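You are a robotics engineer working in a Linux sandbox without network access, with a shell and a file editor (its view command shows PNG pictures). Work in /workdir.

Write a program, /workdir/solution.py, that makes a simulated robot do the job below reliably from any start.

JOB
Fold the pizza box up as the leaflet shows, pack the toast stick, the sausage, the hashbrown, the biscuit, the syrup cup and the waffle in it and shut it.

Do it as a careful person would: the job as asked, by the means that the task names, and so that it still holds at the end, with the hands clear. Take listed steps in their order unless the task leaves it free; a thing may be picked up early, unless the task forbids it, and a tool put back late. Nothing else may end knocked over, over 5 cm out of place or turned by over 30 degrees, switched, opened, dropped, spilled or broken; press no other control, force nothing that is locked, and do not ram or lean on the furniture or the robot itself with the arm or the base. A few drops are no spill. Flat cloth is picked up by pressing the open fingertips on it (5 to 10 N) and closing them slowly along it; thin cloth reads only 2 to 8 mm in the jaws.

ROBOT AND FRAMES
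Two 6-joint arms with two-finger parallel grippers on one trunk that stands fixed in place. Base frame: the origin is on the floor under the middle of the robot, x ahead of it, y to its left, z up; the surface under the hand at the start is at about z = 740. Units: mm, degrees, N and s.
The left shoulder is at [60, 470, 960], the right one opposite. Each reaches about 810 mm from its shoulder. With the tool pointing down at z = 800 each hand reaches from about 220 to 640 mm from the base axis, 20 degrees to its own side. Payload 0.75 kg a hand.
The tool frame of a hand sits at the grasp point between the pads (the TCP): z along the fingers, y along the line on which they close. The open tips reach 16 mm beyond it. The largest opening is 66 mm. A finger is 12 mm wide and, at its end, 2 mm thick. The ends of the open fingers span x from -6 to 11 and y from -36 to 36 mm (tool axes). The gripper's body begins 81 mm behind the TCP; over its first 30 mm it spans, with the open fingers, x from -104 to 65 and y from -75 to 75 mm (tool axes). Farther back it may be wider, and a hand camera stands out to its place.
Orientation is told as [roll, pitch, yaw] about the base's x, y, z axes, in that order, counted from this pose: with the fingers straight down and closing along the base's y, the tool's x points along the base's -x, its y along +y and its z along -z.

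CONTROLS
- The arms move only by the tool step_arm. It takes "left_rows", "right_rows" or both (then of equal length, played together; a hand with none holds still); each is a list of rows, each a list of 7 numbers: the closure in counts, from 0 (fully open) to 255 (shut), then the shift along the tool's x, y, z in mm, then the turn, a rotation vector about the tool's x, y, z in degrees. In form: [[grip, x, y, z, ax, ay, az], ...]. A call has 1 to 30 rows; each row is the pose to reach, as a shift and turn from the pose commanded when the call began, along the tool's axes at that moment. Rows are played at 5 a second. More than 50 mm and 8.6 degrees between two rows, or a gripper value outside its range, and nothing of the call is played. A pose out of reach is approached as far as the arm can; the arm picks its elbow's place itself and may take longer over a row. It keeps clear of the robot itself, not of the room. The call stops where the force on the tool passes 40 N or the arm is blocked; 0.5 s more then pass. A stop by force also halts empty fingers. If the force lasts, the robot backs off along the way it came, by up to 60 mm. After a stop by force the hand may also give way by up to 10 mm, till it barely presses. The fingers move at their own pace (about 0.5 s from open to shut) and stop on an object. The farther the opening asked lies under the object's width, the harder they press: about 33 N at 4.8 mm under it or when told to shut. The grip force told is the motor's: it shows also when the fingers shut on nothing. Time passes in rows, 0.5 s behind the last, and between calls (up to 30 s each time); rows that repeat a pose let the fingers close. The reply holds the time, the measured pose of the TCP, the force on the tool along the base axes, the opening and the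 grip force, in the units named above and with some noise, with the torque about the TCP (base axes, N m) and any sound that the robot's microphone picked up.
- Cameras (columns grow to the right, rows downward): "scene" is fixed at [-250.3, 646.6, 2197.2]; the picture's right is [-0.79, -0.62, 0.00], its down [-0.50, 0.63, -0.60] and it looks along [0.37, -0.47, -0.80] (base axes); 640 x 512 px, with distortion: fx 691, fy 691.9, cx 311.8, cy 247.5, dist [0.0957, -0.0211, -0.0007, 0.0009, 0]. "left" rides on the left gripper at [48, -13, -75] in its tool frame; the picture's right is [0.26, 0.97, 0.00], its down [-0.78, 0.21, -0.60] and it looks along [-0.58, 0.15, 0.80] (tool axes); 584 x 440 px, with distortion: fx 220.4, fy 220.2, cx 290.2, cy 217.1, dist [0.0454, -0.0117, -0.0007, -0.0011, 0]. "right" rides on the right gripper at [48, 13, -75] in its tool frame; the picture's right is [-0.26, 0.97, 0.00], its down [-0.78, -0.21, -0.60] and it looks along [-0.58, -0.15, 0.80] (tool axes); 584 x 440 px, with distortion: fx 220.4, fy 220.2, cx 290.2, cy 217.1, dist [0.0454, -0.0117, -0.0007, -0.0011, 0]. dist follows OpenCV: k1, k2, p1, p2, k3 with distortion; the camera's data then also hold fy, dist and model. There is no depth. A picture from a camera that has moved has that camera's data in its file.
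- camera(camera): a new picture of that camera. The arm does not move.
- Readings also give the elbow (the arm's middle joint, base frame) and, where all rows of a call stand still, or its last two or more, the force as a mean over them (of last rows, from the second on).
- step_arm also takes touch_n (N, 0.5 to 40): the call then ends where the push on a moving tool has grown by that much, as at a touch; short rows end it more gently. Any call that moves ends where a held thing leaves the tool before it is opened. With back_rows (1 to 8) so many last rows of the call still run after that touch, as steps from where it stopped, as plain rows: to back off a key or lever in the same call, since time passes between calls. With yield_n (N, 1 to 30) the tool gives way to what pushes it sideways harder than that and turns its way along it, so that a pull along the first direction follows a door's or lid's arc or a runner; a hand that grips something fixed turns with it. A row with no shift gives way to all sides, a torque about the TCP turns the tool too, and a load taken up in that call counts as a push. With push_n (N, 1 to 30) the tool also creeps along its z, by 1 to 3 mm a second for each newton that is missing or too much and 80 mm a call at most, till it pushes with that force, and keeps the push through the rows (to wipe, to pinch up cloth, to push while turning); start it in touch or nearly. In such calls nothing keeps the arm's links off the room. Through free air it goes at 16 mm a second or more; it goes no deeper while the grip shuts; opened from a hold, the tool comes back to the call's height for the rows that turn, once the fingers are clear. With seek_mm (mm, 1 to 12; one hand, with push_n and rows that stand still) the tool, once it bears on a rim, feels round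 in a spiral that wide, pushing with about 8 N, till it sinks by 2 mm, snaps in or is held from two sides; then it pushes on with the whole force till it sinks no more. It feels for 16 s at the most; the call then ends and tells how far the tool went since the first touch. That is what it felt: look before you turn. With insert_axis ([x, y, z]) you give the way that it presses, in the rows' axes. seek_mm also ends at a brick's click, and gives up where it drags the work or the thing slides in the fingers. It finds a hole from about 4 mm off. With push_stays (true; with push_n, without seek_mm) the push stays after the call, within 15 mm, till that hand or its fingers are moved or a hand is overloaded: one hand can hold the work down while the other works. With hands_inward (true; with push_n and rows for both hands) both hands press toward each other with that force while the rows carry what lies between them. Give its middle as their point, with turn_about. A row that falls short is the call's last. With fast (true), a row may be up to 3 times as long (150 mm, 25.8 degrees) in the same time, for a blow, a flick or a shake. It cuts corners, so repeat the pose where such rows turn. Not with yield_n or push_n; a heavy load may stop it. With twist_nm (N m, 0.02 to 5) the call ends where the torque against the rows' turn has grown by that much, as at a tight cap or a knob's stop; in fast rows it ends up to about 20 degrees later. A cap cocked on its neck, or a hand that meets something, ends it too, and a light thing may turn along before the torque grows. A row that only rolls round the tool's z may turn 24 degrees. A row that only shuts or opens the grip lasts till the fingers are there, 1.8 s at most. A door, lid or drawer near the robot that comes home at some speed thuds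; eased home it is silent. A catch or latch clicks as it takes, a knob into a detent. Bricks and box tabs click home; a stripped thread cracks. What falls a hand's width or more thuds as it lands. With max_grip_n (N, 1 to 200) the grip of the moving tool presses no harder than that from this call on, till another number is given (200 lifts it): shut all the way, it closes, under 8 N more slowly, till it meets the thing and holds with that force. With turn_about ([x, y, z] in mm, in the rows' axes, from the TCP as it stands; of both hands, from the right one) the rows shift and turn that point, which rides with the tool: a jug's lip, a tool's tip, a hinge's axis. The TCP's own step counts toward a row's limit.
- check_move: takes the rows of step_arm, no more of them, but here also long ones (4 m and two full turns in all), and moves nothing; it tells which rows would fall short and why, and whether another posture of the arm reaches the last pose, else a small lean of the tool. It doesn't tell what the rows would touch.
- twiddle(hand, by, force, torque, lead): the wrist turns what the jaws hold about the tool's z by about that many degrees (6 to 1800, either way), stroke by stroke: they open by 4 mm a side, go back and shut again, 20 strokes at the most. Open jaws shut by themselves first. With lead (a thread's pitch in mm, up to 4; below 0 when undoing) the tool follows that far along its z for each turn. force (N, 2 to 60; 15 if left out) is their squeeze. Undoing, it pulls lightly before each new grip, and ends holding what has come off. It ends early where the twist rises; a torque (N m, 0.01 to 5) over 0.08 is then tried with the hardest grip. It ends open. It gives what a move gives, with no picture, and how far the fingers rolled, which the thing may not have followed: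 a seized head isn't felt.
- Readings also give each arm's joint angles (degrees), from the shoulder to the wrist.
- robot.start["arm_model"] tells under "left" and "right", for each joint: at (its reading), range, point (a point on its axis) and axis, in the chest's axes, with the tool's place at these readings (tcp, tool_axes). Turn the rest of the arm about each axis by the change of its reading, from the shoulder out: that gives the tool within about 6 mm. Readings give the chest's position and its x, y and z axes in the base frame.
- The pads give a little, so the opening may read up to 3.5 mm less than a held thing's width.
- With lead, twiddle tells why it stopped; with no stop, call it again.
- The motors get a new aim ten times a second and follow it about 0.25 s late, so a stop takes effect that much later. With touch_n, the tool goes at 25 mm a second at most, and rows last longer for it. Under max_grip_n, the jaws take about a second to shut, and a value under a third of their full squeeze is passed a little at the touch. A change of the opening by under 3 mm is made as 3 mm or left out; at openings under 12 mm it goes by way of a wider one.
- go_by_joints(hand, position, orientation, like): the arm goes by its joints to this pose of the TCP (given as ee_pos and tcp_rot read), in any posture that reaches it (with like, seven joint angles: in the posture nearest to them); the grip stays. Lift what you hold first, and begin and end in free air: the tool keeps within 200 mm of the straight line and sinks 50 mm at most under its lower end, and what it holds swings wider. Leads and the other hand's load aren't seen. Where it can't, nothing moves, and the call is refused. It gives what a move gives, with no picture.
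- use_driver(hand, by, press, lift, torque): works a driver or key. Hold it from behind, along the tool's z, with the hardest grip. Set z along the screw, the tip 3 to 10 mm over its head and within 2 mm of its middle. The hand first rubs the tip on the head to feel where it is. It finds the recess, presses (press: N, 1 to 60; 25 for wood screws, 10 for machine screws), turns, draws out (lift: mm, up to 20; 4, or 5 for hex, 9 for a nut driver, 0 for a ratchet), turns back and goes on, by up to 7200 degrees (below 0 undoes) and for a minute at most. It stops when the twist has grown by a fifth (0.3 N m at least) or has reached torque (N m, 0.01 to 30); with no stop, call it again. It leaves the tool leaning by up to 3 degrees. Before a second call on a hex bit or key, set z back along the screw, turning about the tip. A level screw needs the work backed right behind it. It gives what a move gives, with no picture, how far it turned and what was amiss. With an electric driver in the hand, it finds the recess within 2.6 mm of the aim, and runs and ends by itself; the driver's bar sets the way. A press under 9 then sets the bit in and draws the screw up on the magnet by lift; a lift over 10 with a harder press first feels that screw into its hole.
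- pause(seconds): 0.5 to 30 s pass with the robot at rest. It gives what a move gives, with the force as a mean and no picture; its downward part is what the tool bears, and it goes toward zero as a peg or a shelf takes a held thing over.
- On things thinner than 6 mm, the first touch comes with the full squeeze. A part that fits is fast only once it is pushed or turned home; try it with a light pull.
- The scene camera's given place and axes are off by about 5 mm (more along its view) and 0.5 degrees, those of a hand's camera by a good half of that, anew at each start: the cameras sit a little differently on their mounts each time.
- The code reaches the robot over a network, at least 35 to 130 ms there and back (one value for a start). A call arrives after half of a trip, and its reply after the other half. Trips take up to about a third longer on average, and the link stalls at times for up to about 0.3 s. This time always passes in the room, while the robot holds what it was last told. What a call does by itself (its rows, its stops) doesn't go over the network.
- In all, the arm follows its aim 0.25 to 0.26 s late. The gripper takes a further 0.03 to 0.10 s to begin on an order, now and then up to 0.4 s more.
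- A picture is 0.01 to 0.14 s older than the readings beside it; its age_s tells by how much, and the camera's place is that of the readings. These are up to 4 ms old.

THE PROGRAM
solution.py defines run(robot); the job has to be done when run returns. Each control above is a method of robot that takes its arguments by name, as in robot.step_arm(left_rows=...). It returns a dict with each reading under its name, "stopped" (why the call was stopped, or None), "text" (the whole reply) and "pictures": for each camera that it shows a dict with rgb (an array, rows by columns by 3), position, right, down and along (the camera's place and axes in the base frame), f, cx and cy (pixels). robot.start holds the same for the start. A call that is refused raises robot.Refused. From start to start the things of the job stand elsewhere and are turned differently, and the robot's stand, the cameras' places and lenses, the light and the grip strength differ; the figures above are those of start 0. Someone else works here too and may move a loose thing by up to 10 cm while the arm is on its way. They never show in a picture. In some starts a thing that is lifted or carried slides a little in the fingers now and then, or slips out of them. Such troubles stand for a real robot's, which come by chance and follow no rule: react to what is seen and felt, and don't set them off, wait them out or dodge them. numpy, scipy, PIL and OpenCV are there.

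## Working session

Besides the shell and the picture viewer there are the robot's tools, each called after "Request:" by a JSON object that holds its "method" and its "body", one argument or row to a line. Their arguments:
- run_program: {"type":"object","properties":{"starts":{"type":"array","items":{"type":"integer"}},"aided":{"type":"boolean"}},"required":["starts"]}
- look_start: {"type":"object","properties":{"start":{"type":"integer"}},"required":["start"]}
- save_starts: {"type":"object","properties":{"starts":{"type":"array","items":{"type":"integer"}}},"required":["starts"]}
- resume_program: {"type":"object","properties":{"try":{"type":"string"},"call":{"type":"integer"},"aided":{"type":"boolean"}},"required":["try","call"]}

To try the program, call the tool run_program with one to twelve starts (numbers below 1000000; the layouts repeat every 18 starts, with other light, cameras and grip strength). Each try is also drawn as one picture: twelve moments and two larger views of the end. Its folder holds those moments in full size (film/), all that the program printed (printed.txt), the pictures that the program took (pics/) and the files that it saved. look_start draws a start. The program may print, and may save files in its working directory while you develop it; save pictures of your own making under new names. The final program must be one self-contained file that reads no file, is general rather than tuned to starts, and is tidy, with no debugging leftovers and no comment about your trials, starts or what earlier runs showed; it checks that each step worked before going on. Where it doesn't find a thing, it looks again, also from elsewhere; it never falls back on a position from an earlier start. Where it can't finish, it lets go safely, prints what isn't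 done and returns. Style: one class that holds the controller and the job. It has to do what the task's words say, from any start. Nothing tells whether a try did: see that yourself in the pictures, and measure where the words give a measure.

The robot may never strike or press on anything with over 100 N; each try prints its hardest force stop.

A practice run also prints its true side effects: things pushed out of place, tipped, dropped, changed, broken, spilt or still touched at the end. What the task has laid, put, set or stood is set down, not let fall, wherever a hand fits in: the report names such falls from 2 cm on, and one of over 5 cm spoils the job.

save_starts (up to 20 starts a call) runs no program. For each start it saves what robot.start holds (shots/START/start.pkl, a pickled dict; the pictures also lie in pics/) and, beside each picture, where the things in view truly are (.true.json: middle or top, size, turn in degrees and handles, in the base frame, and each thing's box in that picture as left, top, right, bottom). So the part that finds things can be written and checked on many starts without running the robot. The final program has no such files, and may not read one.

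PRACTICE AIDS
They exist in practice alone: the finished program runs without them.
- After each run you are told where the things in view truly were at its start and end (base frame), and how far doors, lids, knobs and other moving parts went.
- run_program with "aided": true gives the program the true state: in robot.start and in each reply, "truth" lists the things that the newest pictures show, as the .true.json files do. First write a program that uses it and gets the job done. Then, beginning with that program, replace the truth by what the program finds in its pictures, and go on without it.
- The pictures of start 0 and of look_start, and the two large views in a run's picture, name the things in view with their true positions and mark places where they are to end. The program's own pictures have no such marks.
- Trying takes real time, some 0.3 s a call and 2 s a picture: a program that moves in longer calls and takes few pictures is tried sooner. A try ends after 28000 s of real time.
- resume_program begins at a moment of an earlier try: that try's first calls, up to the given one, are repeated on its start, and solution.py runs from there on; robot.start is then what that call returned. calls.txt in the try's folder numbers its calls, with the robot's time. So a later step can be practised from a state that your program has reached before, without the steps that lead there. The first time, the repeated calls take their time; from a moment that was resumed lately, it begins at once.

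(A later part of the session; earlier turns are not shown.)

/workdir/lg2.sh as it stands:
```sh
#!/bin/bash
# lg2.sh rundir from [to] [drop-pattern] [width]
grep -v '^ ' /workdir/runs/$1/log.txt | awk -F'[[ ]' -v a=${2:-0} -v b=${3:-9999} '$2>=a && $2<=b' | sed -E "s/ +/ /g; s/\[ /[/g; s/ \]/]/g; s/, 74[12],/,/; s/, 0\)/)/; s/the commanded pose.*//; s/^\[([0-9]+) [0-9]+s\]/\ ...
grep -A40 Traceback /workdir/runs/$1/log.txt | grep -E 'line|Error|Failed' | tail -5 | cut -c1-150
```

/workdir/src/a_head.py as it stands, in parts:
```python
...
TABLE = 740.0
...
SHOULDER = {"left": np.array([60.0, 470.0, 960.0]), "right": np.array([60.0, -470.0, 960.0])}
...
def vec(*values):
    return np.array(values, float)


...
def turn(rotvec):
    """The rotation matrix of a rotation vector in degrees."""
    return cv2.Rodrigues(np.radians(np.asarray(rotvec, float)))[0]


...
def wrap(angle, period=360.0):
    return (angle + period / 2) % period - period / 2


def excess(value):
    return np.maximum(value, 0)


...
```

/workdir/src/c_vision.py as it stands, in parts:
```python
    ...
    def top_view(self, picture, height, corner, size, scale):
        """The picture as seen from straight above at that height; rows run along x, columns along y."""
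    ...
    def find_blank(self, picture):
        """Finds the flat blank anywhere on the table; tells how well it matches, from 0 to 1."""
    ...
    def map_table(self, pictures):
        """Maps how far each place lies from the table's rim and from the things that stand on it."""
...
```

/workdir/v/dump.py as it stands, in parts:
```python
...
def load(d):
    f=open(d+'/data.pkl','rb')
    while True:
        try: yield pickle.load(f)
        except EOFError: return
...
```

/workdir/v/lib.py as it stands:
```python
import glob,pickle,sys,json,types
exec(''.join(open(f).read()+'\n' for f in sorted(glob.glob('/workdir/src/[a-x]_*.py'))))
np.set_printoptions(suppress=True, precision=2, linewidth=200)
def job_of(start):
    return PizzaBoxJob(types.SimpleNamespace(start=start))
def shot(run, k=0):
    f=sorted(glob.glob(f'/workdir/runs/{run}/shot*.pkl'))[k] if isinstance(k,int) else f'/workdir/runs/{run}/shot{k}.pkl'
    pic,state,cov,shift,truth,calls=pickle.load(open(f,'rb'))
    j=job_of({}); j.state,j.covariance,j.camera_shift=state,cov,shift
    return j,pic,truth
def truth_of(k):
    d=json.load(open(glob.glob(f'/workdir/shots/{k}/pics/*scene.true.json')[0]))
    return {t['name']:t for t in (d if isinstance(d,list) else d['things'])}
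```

Request:
{"method": "resume_program", "body": {
  "try": "061_start12",
  "call": 628,
  "aided": true
}}

```text
start 12: the program ran to its end; ended at 1601 s after 113 calls; force stops 0; side effects: none; picture: runs/067_start12/film.png
truly, at the start (base frame, mm): pizza box middle [543.0, -251.0, 741.0], turned -175.0 degrees; toast stick middle [453.0, 91.0, 762.0], turned -35.0 degrees; pizza box inside top [543.0, -253.0, 743.0], turned -175.0 degrees; sausage middle [481.0, 145.0, 762.0], turned -40.0 degrees; hashbrown middle [501.0, 230.0, 760.0], turned 51.0 degrees; biscuit middle [573.0, 176.0, 764.0], turned -37.0 degrees; syrup cup middle [558.0, 306.0, 763.0], turned -37.0 degrees; waffle middle [625.0, 246.0, 760.0], turned -34.0 degrees; pizza box right front ear middle [410.0, -134.0, 741.0], turned to -0.0 degrees (shut 90.0, open 0.0); serving board middle [522.0, 183.0, 746.0], turned -37.0 degrees; pizza box inner wall middle [528.0, -64.0, 741.0], turned to -0.0 degrees (shut 90.0, open 0.0); pizza box wall top middle [531.0, -94.0, 741.0], turned to -0.0 degrees (shut 90.0, open 0.0); pizza box front wall middle [533.0, -123.0, 741.0], turned to -0.0 degrees (shut 90.0, open 0.0); pizza box right side middle [420.0, -261.0, 741.0], turned to 0.0 degrees (shut 90.0, open 0.0); pizza box left front ear middle [656.0, -114.0, 741.0], turned to -0.0 degrees (shut 90.0, open 0.0); pizza box right back ear middle [431.0, -388.0, 741.0], turned to 0.0 degrees (shut 90.0, open 0.0)
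truly, at the end (base frame, mm): pizza box middle [399.0, -90.0, 741.0], turned -175.0 degrees; toast stick middle [453.0, 91.0, 762.0], turned -35.0 degrees; pizza box inside top [399.0, -91.0, 743.0], turned -175.0 degrees; sausage middle [481.0, 145.0, 762.0], turned -40.0 degrees; hashbrown middle [501.0, 230.0, 760.0], turned 51.0 degrees; biscuit middle [573.0, 176.0, 764.0], turned -37.0 degrees; syrup cup middle [558.0, 306.0, 763.0], turned -37.0 degrees; waffle middle [625.0, 246.0, 760.0], turned -34.0 degrees; pizza box lid middle [401.0, -115.0, 845.0], turned to 64.5 degrees (shut 90.0, open 0.0); pizza box wall top middle [391.0, 9.0, 795.0], turned to 85.0 degrees (shut 90.0, open 0.0); pizza box front wall middle [390.0, 12.0, 768.0], turned to 89.5 degrees (shut 90.0, open 0.0); pizza box inner wall middle [391.0, 5.0, 769.0], turned to 94.2 degrees (shut 90.0, open 0.0); pizza box lid flap middle [393.0, -24.0, 876.0], turned to 96.2 degrees (shut 90.0, open 0.0); pizza box left lid wing middle [489.0, -93.0, 829.0], turned to 98.5 degrees (shut 90.0, open 0.0); pizza box right lid wing middle [310.0, -109.0, 829.0], turned to 94.8 degrees (shut 90.0, open 0.0); pizza box back wall middle [408.0, -194.0, 768.0], turned to 83.7 degrees (shut 90.0, open 0.0)
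truly, parts that move: pizza box right front ear turns from 90 (shut) to 0 (open) degrees: -0 at the start, -0 to 89.6 on the way, 89.6 at the end; pizza box inner wall turns from 90 (shut) to 0 (open) degrees: -0 at the start, -0 to 94.2 on the way, 94.2 at the end; pizza box wall top turns from 90 (shut) to 0 (open) degrees: -0 at the start, -0 to 86 on the way, 85 at the end; pizza box front wall turns from 90 (shut) to 0 (open) degrees: -0 at the start, -0 to 90.5 on the way, 89.5 at the end; pizza box right side turns from 90 (shut) to 0 (open) degrees: 0 at the start, 0 to 89.1 on the way, 89.1 at the end; pizza box left front ear turns from 90 (shut) to 0 (open) degrees: -0 at the start, -0 to -0 on the way, -0 at the end; pizza box right back ear turns from 90 (shut) to 0 (open) degrees: 0 at the start, 0 to 157.8 on the way, 94.4 at the end; pizza box left back ear turns from 90 (shut) to 0 (open) degrees: 73.7 at the start, 73.6 to 152 on the way, 90.2 at the end
```

```bash
cd /workdir; ./lg2.sh 067_start12 660 9999 xxxx 230 | sed -E 's/ (inner|top|front|NFE|near|far)=[0-9]+//g' | grep -v 'swing \[[1-7]*[0-9]. 3' | head -90
```

```text
662 ear free err [-0.5 1.2 -1.4] w 66.0 gf 0.1 F [2.5 0.9 -0.8] (403,-95,5) FBE=90
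662 wing (-1,-1) 3.052650742257766
670 wing held err [2.9 3.4 2.9] w 2.2 gf 14.1 F [2. 2.6 0.1] (402,-95,4) lid=-1 NW=90
679 swing [86. 3.] err [4. -0.1 3.7] w 2.2 gf 14.4 F [-3.1 -2. 1.6] (402,-96,5) lid=13 NW=95
683 swing [76. 14.] err [5. -1.2 3.6] w 2.2 gf 13.5 F [-3.5 -1.4 3.3] (403,-96,5) lid=20 NW=95
684 swing [65. 25.] err [5.1 -1.5 3.3] w 2.2 gf 13.9 F [-1.8 -1.5 1.4] (403,-96,5) lid=30 NW=94
686 swing [44. 47.] err [5.3 -3.2 1.] w 2.2 gf 13.3 F [-1.4 -1.4 2.7] (403,-96,5) lid=52 NW=94
687 swing [34. 58.] err [5.5 -2.1 1.7] w 2.2 gf 14.0 F [-0.8 -0.4 1.9] (403,-96,5) lid=61 NW=94
691 lowered err [5.7 -6.4 -2.] w 2.2 gf 14.3 F [3.3 0.2 0.3] (403,-96,5) lid=30 flap=96 NW=92
692 let go err [5.8 -6.4 -2.2] w 30.1 gf 0.1 F [0.5 -0.1 -0.7] (403,-96,5) lid=30 flap=96 NW=92
693 lid free err [1.4 -4.5 -0.5] w 30.1 gf 0.1 F [-0.4 -0.6 -0.7] (403,-96,5) NBE=94 flap=96 NW=92
697 back raised err [1.6 -4.4 -0.2] w 30.1 gf 0.1 F [-1. 0.4 -0.5] (399,-90,5) lid=30 flap=96 NW=92
697 MARK back call 697
697 hold front (-1,0,30)
708 push (28,12,100,64) err [-3.5 0.3 1.6] w 48.0 gf 0.0 F [-0.7 0.3 -0.8] (404,-109,5) lid=29 flap=96 NW=92 FW=101
709 push (44,22,100,64) err [0.8 -2.4 -0.5] w 48.0 gf 0.0 F [1.1 -1.2 -1.1] (404,-109,5) lid=30 flap=96 NW=92 FW=101
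710 push (58,28,100,62) err [3. -2.5 1.9] w 48.0 gf 0.1 F [1.6 -0.7 -0.8] (404,-109,5) lid=38 flap=96 NW=92 FW=101
711 push (70,32,100,58) err [0.7 -1.1 1.4] w 48.0 gf 0.0 F [0.2 -0.2 -0.7] (404,-109,5) lid=44 flap=96 NW=92 FW=101
712 push (80,36,100,54) err [1.5 -0. 0.4] w 51.1 gf 0.0 F [0.9 -0.6 -0.3] (404,-109,5) lid=49 flap=96 NW=92 FW=101 back=71
713 push (86,42,100,48) err [1.2 -0. 0.9] w 51.1 gf 0.1 F [-0.3 -0.6 -0.4] (404,-109,5) lid=52 flap=96 NW=92 FW=101 back=78
717 left off err [1.2 -0.2 1.] w 51.1 gf 0.1 F [-0.3 -1. 0.1] (399,-90,5) lid=51 flap=96 NW=92 FW=101 back=72
719 push (87,50,100,40) err [0.9 -0.8 2.5] w 51.1 gf 0.0 F [-1.4 -0.7 1.5] (399,-90,5) lid=56 flap=96 NW=92 FW=101 back=75
720 push (87,58,100,34) err [1.7 1.1 4.2] w 49.0 gf 0.3 F [0.8 0.2 3.1] (399,-90,5) lid=56 flap=96 NW=93 FW=98 back=81
721 push (87,66,100,28) err [1.3 -2.3 -2.2] w 49.0 gf 0.3 F [0.3 -0.2 1.3] (399,-90,5) lid=62 flap=96 NW=95 FW=99 back=84
722 push (87,72,100,22) err [1. -3.1 0.7] w 49.0 gf 0.1 F [-0.6 -0.9 0.2] (399,-90,5) lid=63 flap=96 NW=95 FW=99 back=88
723 push (88,78,100,18) err [1.5 -2.2 -1.7] w 49.0 gf 0.4 F [-0.2 -0.1 -0.2] (399,-90,5) lid=69 flap=96 NW=95 FW=99 back=90
724 push (89,84,100,14) err [2.3 -2.9 -0.2] w 49.0 gf 0.5 F [1.2 1.3 0.7] (399,-90,5) lid=77 flap=96 NW=95 FW=99 back=90
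725 push (90,88,100,12) err [2.3 -3.7 0.1] w 49.0 gf 0.0 F [-1.5 -0.2 0.6] (399,-90,5) lid=83 flap=96 NW=95 FW=99 back=90
729 pressed err [-0.1 -7.6 -8.6] w 49.0 gf 0.3 F [-0.3 0.8 7.3] (398,-92,5) lid=93 flap=96 NW=95 FW=99 back=89
732 held err [0.1 -7.3 -8.7] w 49.0 gf 0.5 F [-0.9 -0.1 8.8] (398,-92,5) lid=93 flap=96 NW=95 FW=99 back=89
733 released 2 err [3.4 -4.7 -2.2] w 49.0 gf 0.5 F [1.3 1.8 0.7] (400,-90,5) lid=88 flap=96 NW=95 FW=99 back=88
734 released 5 err [3.7 -5.6 -2.3] w 49.0 gf 0.3 F [-0.8 -0.1 0.5] (400,-90,5) lid=86 flap=96 NW=95 FW=99 back=88
735 released 10 err [4.1 -5. -0.9] w 49.0 gf 0.4 F [2.7 1.6 -0.4] (400,-90,5) lid=83 flap=96 NW=95 FW=99 back=87
736 released 20 err [3.9 -5.5 -2.4] w 49.0 gf 0.1 F [2.4 1.2 -0.1] (399,-90,5) lid=78 flap=96 NW=95 FW=98 back=86
737 released 40 err [3.6 -5.7 -2.8] w 49.0 gf 0.1 F [0.2 -0.6 -0.9] (399,-90,5) lid=69 flap=96 NW=95 FW=98 back=85
738 released 80 err [3.7 -5.2 -2.7] w 49.0 gf 0.0 F [1.5 2. -0.2] (399,-90,5) lid=64 flap=96 NW=95 FW=98 back=84
739 rested err [3.3 -5.4 -2.5] w 49.0 gf 0.0 F [0.7 0.7 0.] (399,-90,5) lid=64 flap=96 NW=95 FW=98 back=84
741 MARK end call 741
```

View /workdir/runs/067_start12/film.png

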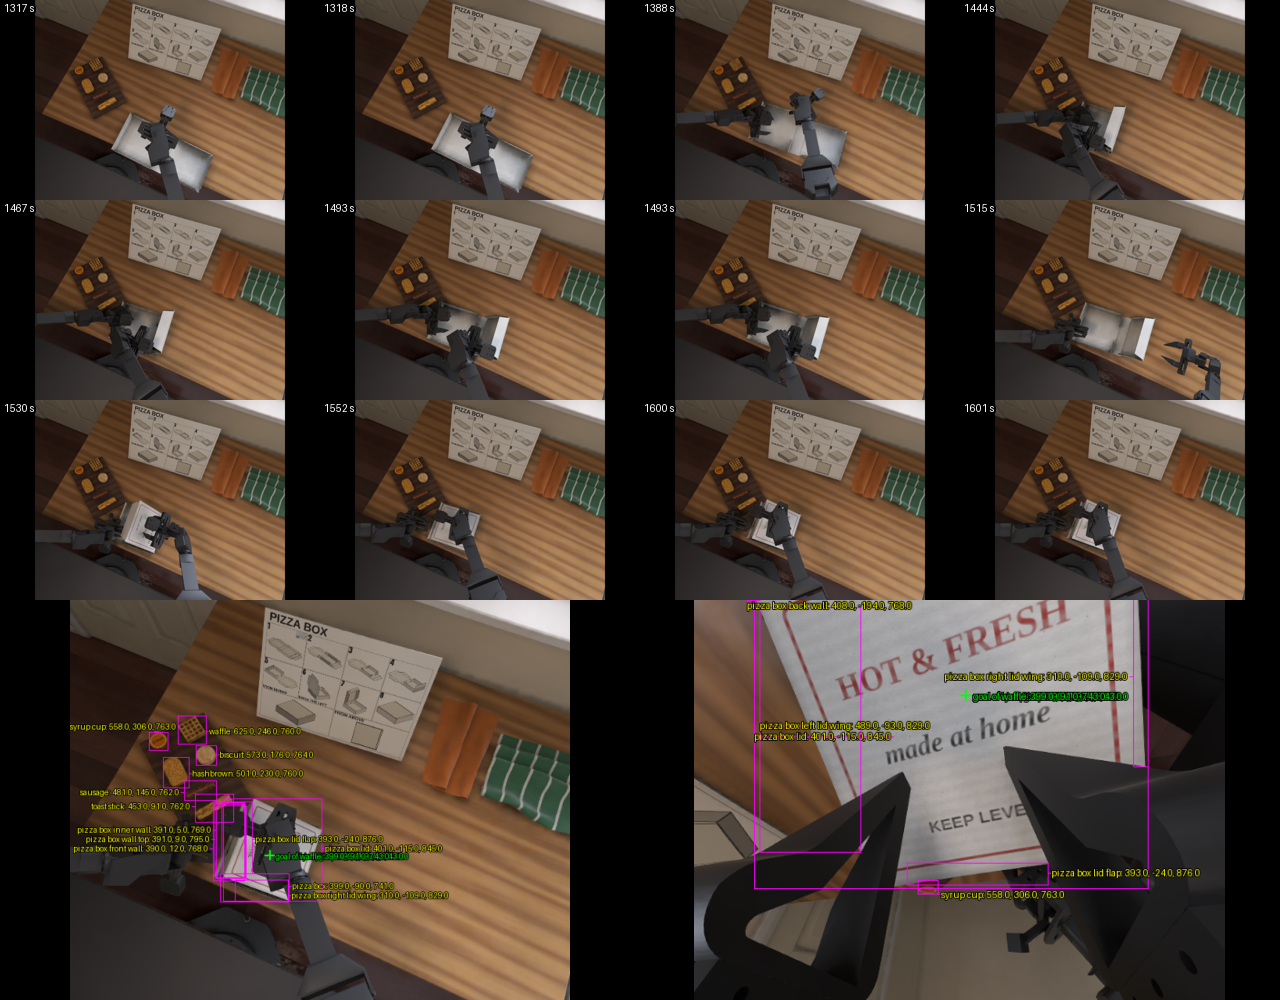

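```bash
cd /workdir; grep -i heard runs/067_start12/log.txt | head; cat > v/f1.py <<'E'
exec(open('/workdir/v/lib.py').read())
ims=[]
for k in range(18):
    st=pickle.load(open(f'/workdir/shots/{k}/start.pkl','rb')); j=job_of(st); t=truth_of(k)
    b=t['serving board']; p=dict(st['pictures']['scene'],name='scene')
    v=j.top_view(p,TABLE+28,vec(*b['centre'][:2])-200,(400,400),1.6)
    ims.append(v)
    R=turn(Z*-b['yaw'])
    print(k,b['centre'],b['yaw'],[(n[:4],*np.round((R@(vec(*t[n]['centre'])-b['centre']))[:2]).astype(int).tolist(),int(wrap(t[n]['yaw']-b['yaw'],180))) for n in ('toast stick','sausage','hashbrown','biscuit','syrup cup','waffle') if n in t])
cv2.imwrite('/workdir/v/a.png',np.vstack([np.hstack(ims[k:k+6]) for k in range(0,18,6)])[...,::-1])
print({n:t[n] for n in ('toast stick','sausage','hashbrown','biscuit','syrup cup','waffle','serving board')})
E
python3 v/f1.py
```

```text
0 [425.0, 69.0, 746.0] -102.0 [('toas', 1, -115, 2), ('saus', -10, -55, -3), ('hash', -45, 24, 88), ('bisc', 45, 25, 0), ('syru', -46, 120, 0), ('waff', 44, 113, 3)]
1 [377.0, 302.0, 746.0] 3.0 [('toas', 0, -115, 2), ('saus', -10, -55, -3), ('hash', -45, 25, 88), ('bisc', 45, 25, 0), ('syru', -45, 121, 0), ('waff', 45, 112, 3)]
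2 [451.0, 101.0, 746.0] 69.0 [('toas', 0, -115, 2), ('saus', -10, -55, -3), ('hash', -45, 25, 88), ('bisc', 45, 25, 0), ('syru', -45, 120, 0), ('waff', 45, 112, 3)]
3 [377.0, 187.0, 746.0] -39.0 [('toas', 1, -115, 2), ('saus', -9, -55, -3), ('hash', -45, 25, 88), ('bisc', 45, 25, 0), ('syru', -46, 120, 0), ('waff', 44, 112, 3)]
4 [491.0, 166.0, 746.0] 170.0 [('toas', 1, -115, 2), ('saus', -10, -55, -3), ('hash', -45, 25, 88), ('bisc', 45, 25, 0), ('syru', -46, 120, 0), ('waff', 44, 112, 3)]Traceback (most recent call last):
  File "/workdir/v/f1.py", line 5, in <module>
    b=t['serving board']; p=dict(st['pictures']['scene'],name='scene')
      ~^^^^^^^^^^^^^^^^^
KeyError: 'serving board'
```

View /workdir/v/a.png

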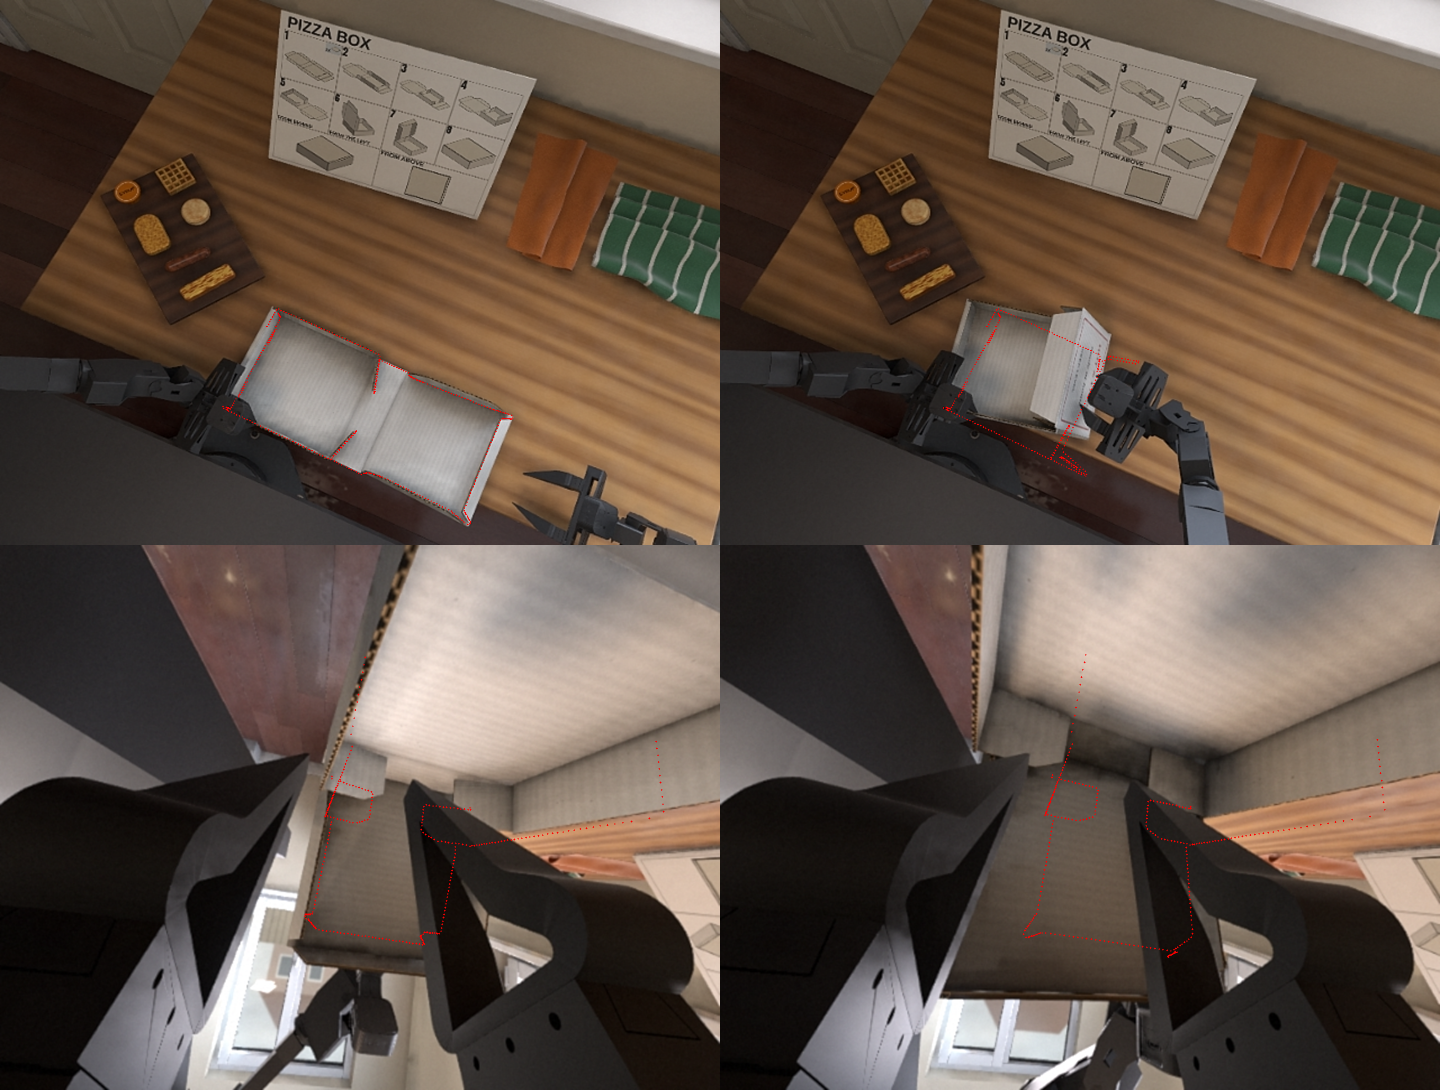

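```bash
cd /workdir; cat > v/f1.py <<'E'
exec(open('/workdir/v/lib.py').read())
import re,os
found={}
for d in sorted(glob.glob('/workdir/runs/0*')):
    k=int(d.split('start')[1])
    for f in sorted(glob.glob(d+'/shot000*.pkl'))[:1]:
        try: pic,state,cov,shift,truth,calls=pickle.load(open(f,'rb'))
        except Exception: continue
        if pic['name']=='scene' and 'serving board' in truth and truth['serving board']['call']==calls: found[k]=f
print(sorted(found))
pickle.dump(found,open('/workdir/v/scenes.pkl','wb'))
ims=[]
for k,f in sorted(found.items()):
    p,state,cov,shift,t,calls=pickle.load(open(f,'rb')); j=job_of({}); b=t['serving board']
    v=j.top_view(p,TABLE+28,vec(*b['centre'][:2])-200,(400,400),1.6); cv2.putText(v,str(k),(5,20),0,0.7,(0,255,0),2)
    ims.append(v)
while len(ims)%6: ims.append(ims[0]*0)
cv2.imwrite('/workdir/v/a.png',np.vstack([np.hstack(ims[k:k+6]) for k in range(0,len(ims),6)])[...,::-1])
print({n:t[n] for n in ('toast stick','sausage','hashbrown','biscuit','syrup cup','waffle','serving board')})
E
python3 v/f1.py
```

```text
[1, 5, 7, 9]
{'toast stick': {'name': 'toast stick', 'centre': [315.0, 9.0, 762.0], 'size': [99.0, 27.0, 20.0], 'yaw': -4.0, 'tilt': 0, 'foot_top_z': [752.0, 772.0], 'call': 4}, 'sausage': {'name': 'sausage', 'centre': [311.0, 70.0, 762.0], 'size': [85.0, 20.0, 20.0], 'yaw': -9.0, 'tilt': 0, 'foot_top_z': [752.0, 772.0], 'call': 4}, 'hashbrown': {'name': 'hashbrown', 'centre': [285.0, 153.0, 760.0], 'size': [80.0, 48.0, 17.0], 'yaw': 82.0, 'tilt': 0, 'foot_top_z': [752.0, 769.0], 'call': 4}, 'biscuit': {'name': 'biscuit', 'centre': [374.0, 144.0, 764.0], 'size': [51.0, 51.0, 24.0], 'yaw': -6.0, 'tilt': 0, 'foot_top_z': [752.0, 776.0], 'call': 4}, 'syrup cup': {'name': 'syrup cup', 'centre': [295.0, 248.0,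 763.0], 'size': [46.0, 46.0, 22.0], 'yaw': -6.0, 'tilt': 0, 'foot_top_z': [752.0, 774.0], 'call': 4}, 'waffle': {'name': 'waffle', 'centre': [384.0, 230.0, 760.0], 'size': [55.0, 55.0, 17.0], 'yaw': -3.0, 'tilt': 0, 'foot_top_z': [752.0, 769.0], 'call': 4}, 'serving board': {'name': 'serving board', 'centre': [327.0, 123.0, 746.0], 'size': [190.0, 300.0, 12.0], 'yaw': -6.0, 'tilt': 0, 'foot_top_z': [740.0, 752.0], 'call': 4}}
```

View /workdir/v/a.png

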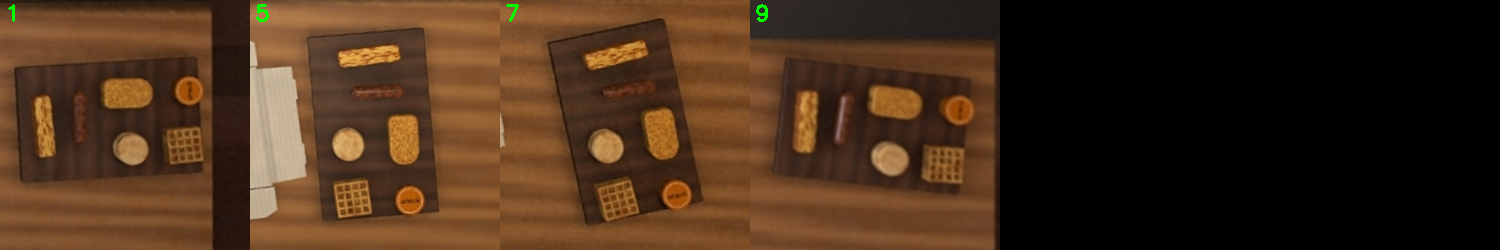

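```bash
cd /workdir; cat > v/f2.py <<'E'
exec(open('/workdir/v/lib.py').read())
ARR={'toast stick':(0,-115,2),'sausage':(-10,-55,-3),'hashbrown':(-45,25,88),'biscuit':(45,25,0),'syrup cup':(-45,120,0),'waffle':(45,112,3)}
ims=[]
for k in range(18):
    st=pickle.load(open(f'/workdir/shots/{k}/start.pkl','rb')); j=job_of(st); t={}
    for f in glob.glob(f'/workdir/shots/{k}/pics/*.true.json'):
        d=json.load(open(f)); t.update({x['name']:x for x in (d if isinstance(d,list) else d['things'])})
    if 'serving board' in t: b=t['serving board']; c,yaw=vec(*b['centre']),b['yaw']
    else:
        n=next(n for n in ARR if n in t); yaw=t[n]['yaw']-ARR[n][2]; c=vec(*t[n]['centre'])-turn(Z*yaw)@vec(*ARR[n][:2],0)
    P={n:(c+turn(Z*yaw)@vec(*a[:2],0))[:2] for n,a in ARR.items()}
    p=dict(st['pictures']['scene'],name='scene'); j.find_blank(p); j.map_table([p])
    edge=np.median([np.argmax(j.support[:,i]>0)*5 for i in range(130,170)])
    # nearest tray centre
    g=np.stack(np.meshgrid(np.arange(250,700,10.),np.arange(-400,500,10.)),-1).reshape(-1,2)
    loc=(g-c[:2])@turn(Z*yaw)[:2,:2]; gap=np.linalg.norm(excess(np.abs(loc)-[95,150]),axis=1)
    ok=(gap>125)&(g[:,0]>max(edge+85,310))&(g[:,0]<edge+330)&(np.linalg.norm(g-SHOULDER['right'][:2],axis=1)<590)
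    d=np.linalg.norm(g-SHOULDER['left'][:2],axis=1); i=np.where(ok,d,1e9).argmin()
    print(k,'edge',edge,'board',c[:2].round(),int(yaw),'tray',g[i],int(d[i]),' '.join(f"{n[:4]}:{np.linalg.norm(q-SHOULDER['left'][:2]):.0f}/{np.linalg.norm(q-SHOULDER['right'][:2]):.0f}" for n,q in P.items()))
E
python3 v/f2.py
```

```text
0 edge 210.0 board [425.  69.] -102 tray [ 320. -140.] 663 toas:454/617 saus:492/642 hash:539/702 bisc:589/620 syru:623/744 waff:660/662
1 edge 150.0 board [377. 302.] 3 tray [320.  20.] 519 toas:429/732 saus:382/781 hash:307/839 bisc:387/877 syru:271/928 waff:360/955
2 edge 235.0 board [451. 101.] 69 tray [330. -90.] 621 toas:645/727 saus:592/697 hash:534/643 bisc:498/731 syru:452/629 waff:417/720
3 edge 220.0 board [377. 187.] -39 tray [ 320. -110.] 635 toas:446/618 saus:421/679 hash:379/765 bisc:469/745 syru:392/857 waff:478/831
4 edge 330.0 board [491. 166.] 170 tray [ 420. -110.] 682 toas:490/875 saus:516/823 hash:579/766 bisc:499/728 syru:626/683 waff:548/648
5 edge 190.0 board [399. 103.] -86 tray [ 320. -130.] 653 toas:437/608 saus:459/645 hash:482/717 bisc:550/644 syru:553/774 waff:607/702
6 edge 212.5 board [381. 177.] -165 tray [ 320. -120.] 644 toas:343/812 saus:396/771 hash:481/735 bisc:434/674 syru:561/672 waff:514/610
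7 edge 235.0 board [398. 154.] -78 tray [330. -90.] 621 toas:408/641 saus:425/683 hash:443/760 bisc:514/693 syru:510/824 waff:568/757
8 edge 170.0 board [371.  76.] -26 tray [ 320. -210.] 728 toas:561/514 saus:520/573 hash:451/652 bisc:533/658 syru:419/747 waff:508/744
9 edge 240.0 board [327. 123.] -6 tray [ 330. -160.] 685 toas:527/543 saus:473/595 hash:389/662 bisc:453/689 syru:324/755 waff:403/771
10 edge 187.5 board [411. 119.] -105 tray [320. -90.] 617 toas:401/664 saus:444/683 hash:498/736 bisc:541/650 syru:586/769 waff:616/683
11 edge 275.0 board [472. 141.] -178 tray [ 370. -140.] 684 toas:461/833 saus:501/788 hash:578/745 bisc:512/691 syru:642/675 waff:577/621
12 edge 280.0 board [522. 183.] -37 tray [370. -50.] 605 toas:546/685 saus:532/745 hash:502/827 bisc:591/825 syru:525/922 waff:608/912
13 edge 295.0 board [512. 125.] 17 tray [ 390. -150.] 702 toas:665/686 saus:609/708 hash:523/727 bisc:577/798 syru:446/791 waff:514/852
14 edge 237.5 board [503. 142.] -39 tray [330. -80.] 612 toas:558/641 saus:542/701 hash:508/784 bisc:598/779 syru:526/879 waff:611/866
15 edge 180.0 board [406.  15.] 65 tray [ 320. -190.] 709 toas:676/627 saus:625/599 hash:573/547 bisc:529/636 syru:496/541 waff:452/631
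16 edge 110.0 board [406. 218.] 24 tray [320. -70.] 599 toas:531/703 saus:472/728 hash:385/753 bisc:432/821 syru:302/820 waff:366/878
17 edge 285.0 board [513. 238.] -78 tray [380. -20.] 585 toas:426/764 saus:461/810 hash:503/890 bisc:557/828 syru:584/958 waff:625/894
```

```bash
cd /workdir; ls; wc -l src/*.py; cat mk.sh; cat src/a_head.py
```

```text
__pycache__
cam.py
ctl.py
exp
fit0.py
job.py
kin.py
lg.sh
lg1.sh
lg2.sh
lgs.sh
mk.sh
pics
runs
shots
solution.py
src
src_old2
src_old3
src_old4
src_old5
src_old6
src_old7
start0
v
  260 src/a_head.py
  243 src/b_motion.py
  265 src/c_vision.py
  152 src/c_wplace.py
  247 src/d_fold.py
  237 src/e_walls.py
   39 src/x_job.py
  154 src/z_dev.py
 1597 total
#!/bin/bash
# usage: mk.sh experiment.py [resume mark files...]
cd /workdir
e=$1; shift
R="["; for m in "$@"; do R="$R'/workdir/$m',"; done; R="$R]"
{ cat src/[a-x]_*.py; echo; echo "RESUME = $R"; cat src/z_dev.py; echo; cat exp/common.py; echo; cat exp/$e; } > solution.py
python3 -m py_compile solution.py
for m in "$@"; do python3 -c "
import pickle;print('$m: resume at call',pickle.load(open('$m','rb'))['calls'])"; done
date
"""Folds a flat pizza box blank, packs six foods into it and shuts it.

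Units are mm, degrees and N. A hand's pose is that of its tip: the middle of the line
between the two fingertips. The box frame lies on the table under the middle of the box's
floor, with y toward the front wall, x toward the far side wall and z up.
"""
import re
from collections import namedtuple
from functools import partial
from itertools import product

import cv2
import numpy as np
from scipy.ndimage import map_coordinates
from scipy.spatial.transform import Rotation

X, Y, Z = np.eye(3)
HANDS = ("left", "right")
TABLE = 740.0

# The arms.
SHOULDER = {"left": np.array([60.0, 470.0, 960.0]), "right": np.array([60.0, -470.0, 960.0])}
MIRROR = {"left": np.array([-1, 1, 1, -1, 1, -1]), "right": np.ones(6)}
UPPER_ARM, FOREARM, HAND_LENGTH = np.array([60.0, 0.0, 300.0]), 300.0, 199.7
JOINT_LOW = np.array([-172, -100, 24, -172, -102, -172])
JOINT_HIGH = np.array([172, 67, 174, 172, 122, 172])
STIFFNESS = np.array([1.4, 5.0, 5.3, 1.4, 2.5, 0.25])  # N m per degree
TIP = np.array([3.0, 0.0, 16.0])
DOWN = np.diag([-1.0, 1.0, -1.0])
OPEN = 66.0
TIP_THICKNESS, TIP_WIDTH = 2.3, 10.0
PIN = 15.0  # the force that pins the card to the table
HULL = np.array([(0, 40, -117, 38), (0, -40, -117, 38), (45, 0, -112, 30), (-80, 0, -115, 26), (0, 0, -50, 25),
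                 (0, 0, -170, 45), (0, 0, -220, 50)])  # balls that cover a hand: middle from the tip, radius
STEEPEST = 46.0  # how far the hand leans with a fingertip on the table

PARKED = {"left": np.array([290.0, 470.0, 1000.0]), "right": np.array([190.0, -700.0, 1060.0])}
BEAM = 200.0  # no part of a hand may come nearer to the robot's frame than this x

# The map of the table.
MAP_CORNER, MAP_SIZE, MAP_STEP = np.array([0.0, -1100.0]), (1000, 1800), 5.0

# The blank: for each panel its parent, a point and the axis of its crease, and its outline.
CARD = 3.0


def mirrored(half):
    return half + [(-x, y) for x, y in half[::-1]]


def blank_panels():
    panels = {
        "floor": (None, (0, 0), X, mirrored([(96.5, 101.5), (96.5, -101.5)])),
        "front": ("floor", (0, 101.5), X, mirrored([(97.8, 154.6), (97.8, 101.5)])),
        "top": ("front", (0, 154.6), X, mirrored([(92.5, 161.4), (96.5, 154.6)])),
        "inner": ("top", (0, 161.4), X, mirrored(
            [(36, 211.5), (37.5, 214.3), (68.5, 214.3), (70, 211.5), (92.5, 211.5), (92.5, 161.4)])),
        "back": ("floor", (0, -101.5), -X, mirrored([(96.5, -101.5), (96.5, -157.2)])),
        "lid": ("back", (0, -157.2), -X, mirrored([(92, -157.2), (92, -346)])),
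        "flap": ("lid", (0, -346), -X, mirrored([(87, -346), (75, -391)])),
    }
    for name, s in (("far", 1), ("near", -1)):
        parts = {
            name: ("floor", (96.5, 0), -s * Y, [(96.5, 98), (149.7, 98), (149.7, -98), (96.5, -98)]),
            name + " front ear": (name, (0, 98), X, [
                (99.7, 98), (99.7, 157), (138, 157), (148, 137.5), (148, 98)]),
            name + " back ear": (name, (0, -98), -X, [
                (148, -98), (148, -140), (138, -160.3), (99.7, -160.3), (99.7, -98)]),
            name + " wing": ("lid", (92, 0), -s * Y, [
                (92, -162), (104, -166), (120, -181.5), (136, -208), (136, -323), (92, -340.5)]),
        }
        for part, (parent, (x, y), axis, outline) in parts.items():
            panels[part] = (parent, (s * x, y), axis, [(s * a, b) for a, b in outline][::s])
    return panels


PANELS = blank_panels()
SIDES = {"near": -1, "far": 1}
CREASES = [name for name in PANELS if name != "floor"]
SLOTS = [[(s * 35, 97.6), (s * 35, 92), (s * 71, 92), (s * 71, 97.6)][::s] for s in (1, -1)]

FLAT = 8.0  # a panel under this angle has no gap for a fingertip
HOLD = 15.0  # how long a crease is held bent so that it sets
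# Panels that are stood up: length, wanted angle, least angle, and how far they are bent over for that.
STANDING = {"near": (53.2, 84, 76, 156), "far": (53.2, 84, 76, 156), "wing": (44, 85, 78, 155),
            "flap": (45, 92, 88, 165), "inner": (53.5, 75, 58, 150)}

# Where each quantity sits in the estimator's state.
JOINTS = {"left": slice(0, 6), "right": slice(6, 12)}
MOUNT = {"left": slice(12, 15), "right": slice(15, 18)}
SCENE, BOX, WOBBLE = slice(18, 24), slice(24, 27), slice(27, 33)
FOLD = {name: 33 + i for i, name in enumerate(CREASES)}
STATE_SIZE = 33 + len(CREASES)


Crease = namedtuple("Crease", "origin out sense tilt lean")
Fit = namedtuple("Fit", "state covariance right wrong")  # with the numbers of edge points that fit and that lie on wood


class Failed(Exception):
    """A step of the job could not be done."""


def vec(*values):
    return np.array(values, float)


def unit(v):
    return v / (np.linalg.norm(v, axis=-1, keepdims=True) + 1e-12)


def turn(rotvec):
    """The rotation matrix of a rotation vector in degrees."""
    return cv2.Rodrigues(np.radians(np.asarray(rotvec, float)))[0]


def turn_of(matrix):
    return Rotation.from_matrix(matrix).as_rotvec(degrees=True)


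def from_rpy(rpy):
    return Rotation.from_euler("xyz", rpy, degrees=True).as_matrix() @ DOWN


def to_rpy(matrix):
    return Rotation.from_matrix(matrix @ DOWN).as_euler("xyz", degrees=True)


def wrap(angle, period=360.0):
    return (angle + period / 2) % period - period / 2


def excess(value):
    return np.maximum(value, 0)


def lasting(angle, held=0.0):
    """The angle to which a crease springs back once it was bent that far for so many seconds."""
    return (0.66 - 0.1 * np.exp(-held / 8)) * (angle - 13.4)


def links(hand, q):
    """The elbow, the wrist, the tip, the tool's axes and the six joint axes."""
    q = q * MIRROR[hand]
    base = turn(Z * q[0])
    fore = base @ turn(Y * (q[1] + q[2]))
    rolled = fore @ turn(Z * q[3])
    tool = rolled @ turn(Y * q[4]) @ turn(Z * q[5])
    elbow = SHOULDER[hand] + base @ turn(Y * q[1]) @ UPPER_ARM
    wrist = elbow + fore[:, 2] * FOREARM
    axes = np.array([Z, base[:, 1], base[:, 1], fore[:, 2], rolled[:, 1], tool[:, 2]])
    return elbow, wrist, wrist + tool @ (TIP + Z * HAND_LENGTH), tool, axes * MIRROR[hand][:, None]


def forward(hand, q):
    return links(hand, q)[2:4]


def hull(tip, tool):
    return tip + HULL[:, :3] @ tool.T


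def inverse(hand, tip, tool, like=None):
    """Joint angles for a pose, the wrist's nearest to `like`; None beyond the arm's reach."""
    wrist = tip - tool @ (TIP + Z * HAND_LENGTH) - SHOULDER[hand]
    upper = np.linalg.norm(UPPER_ARM)
    cosine = (wrist @ wrist - upper ** 2 - FOREARM ** 2) / (2 * upper * FOREARM)
    if abs(cosine) > 1:
        return None
    bend = np.arccos(cosine)
    lean = (np.arctan2(np.hypot(*wrist[:2]), wrist[2])
            - np.arctan2(FOREARM * np.sin(bend), upper + FOREARM * cosine))
    crook = np.arctan2(UPPER_ARM[0], UPPER_ARM[2])
    arm = np.degrees([np.arctan2(wrist[1], wrist[0]), lean - crook, bend + crook])
    m = (turn(Z * arm[0]) @ turn(Y * (arm[1] + arm[2]))).T @ tool
    roll, pitch, spin = np.degrees([np.arctan2(m[1, 2], m[0, 2]), np.arccos(np.clip(m[2, 2], -1, 1)),
                                    np.arctan2(m[2, 1], -m[2, 0])])
    ways = [np.r_[arm, roll, pitch, spin] * MIRROR[hand],
            np.r_[arm, wrap(roll + 180), -pitch, wrap(spin + 180)] * MIRROR[hand]]
    if like is None:
        return min(ways, key=lambda q: abs(q[3]))
    return min(ways, key=lambda q: np.abs(q - like)[3:].sum())


def pixels(picture, points):
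    """Where points, given in the camera's axes, lie in its picture."""
    depth = np.maximum(points[..., 2], 1e-3)
    x, y = points[..., 0] / depth, points[..., 1] / depth
    r = np.minimum(x * x + y * y, 4)
    k1, k2, p1, p2, k3 = picture["dist"]
    gain = 1 + r * (k1 + r * (k2 + r * k3))
    return np.stack([picture["f"] * (x * gain + 2 * p1 * x * y + p2 * (r + 2 * x * x)) + picture["cx"],
                     picture["fy"] * (y * gain + p1 * (r + 2 * y * y) + 2 * p2 * x * y) + picture["cy"]], -1)


def in_view(points):
    return np.hypot(points[..., 0], points[..., 1]) < 1.9 * points[..., 2]


def camera_axes(picture):
    return np.array([picture["right"], picture["down"], picture["along"]], float).T


def sample(image, where):
    return map_coordinates(image, [where[..., 1], where[..., 0]], order=1, mode="nearest")


def depth_map(mask):
    """How far inside a mask of the table each place lies; below zero outside it."""
    inner, outer = (cv2.distanceTransform(np.uint8(m), cv2.DIST_L2, 5) for m in (mask, ~mask))
    return (inner - outer) * MAP_STEP


def on_map(image, places):
    return sample(image, ((places[..., :2] - MAP_CORNER) / MAP_STEP)[..., ::-1])


def family(name):
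    """A panel and all that hang on it."""
    return [name] + [other for child in CREASES if PANELS[child][0] == name for other in family(child)]


def panel_poses(state):
    """For each panel, the rotation and shift from the flat blank to the base frame."""
    x, y, yaw = state[BOX]
    poses = {"floor": (turn(Z * yaw), vec(x, y, TABLE))}
    for name in CREASES:
        parent, (px, py), axis, _ = PANELS[name]
        rotation, shift = poses[parent]
        pivot = vec(px, py, CARD / 2)
        folded = rotation @ turn(axis * state[FOLD[name]])
        poses[name] = (folded, shift + rotation @ pivot - folded @ pivot)
    return poses


def cut_edges():
    """Points along the blank's cut edges: panel, place, direction and outward normal."""
    names, places, ways = [], [], []
    outlines = [(name, PANELS[name][3]) for name in PANELS] + [("floor", slot) for slot in SLOTS]
    for name, outline in outlines:
        for a, b in zip(outline, outline[1:] + outline[:1]):
            a, b = vec(*a, 0), vec(*b, 0)
            length = np.linalg.norm(b - a)
            if length < 9:
                continue
            way = (b - a) / length
            for s in np.linspace(3, length - 3, int(length / 5) + 1):
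                beyond = a + way * s + np.cross(Z, way) * 1.0
                joined = any(cv2.pointPolygonTest(np.float32(other[3]), tuple(beyond[:2]), False) >= 0
                             for key, other in PANELS.items() if key != name)
                if not joined:
                    names.append(name)
                    places.append(a + way * s)
                    ways.append(way)
    return np.array(names), np.array(places), np.array(ways), np.cross(Z, ways)


EDGE_PANEL, EDGE_PLACE, EDGE_WAY, EDGE_OUT = cut_edges()
```

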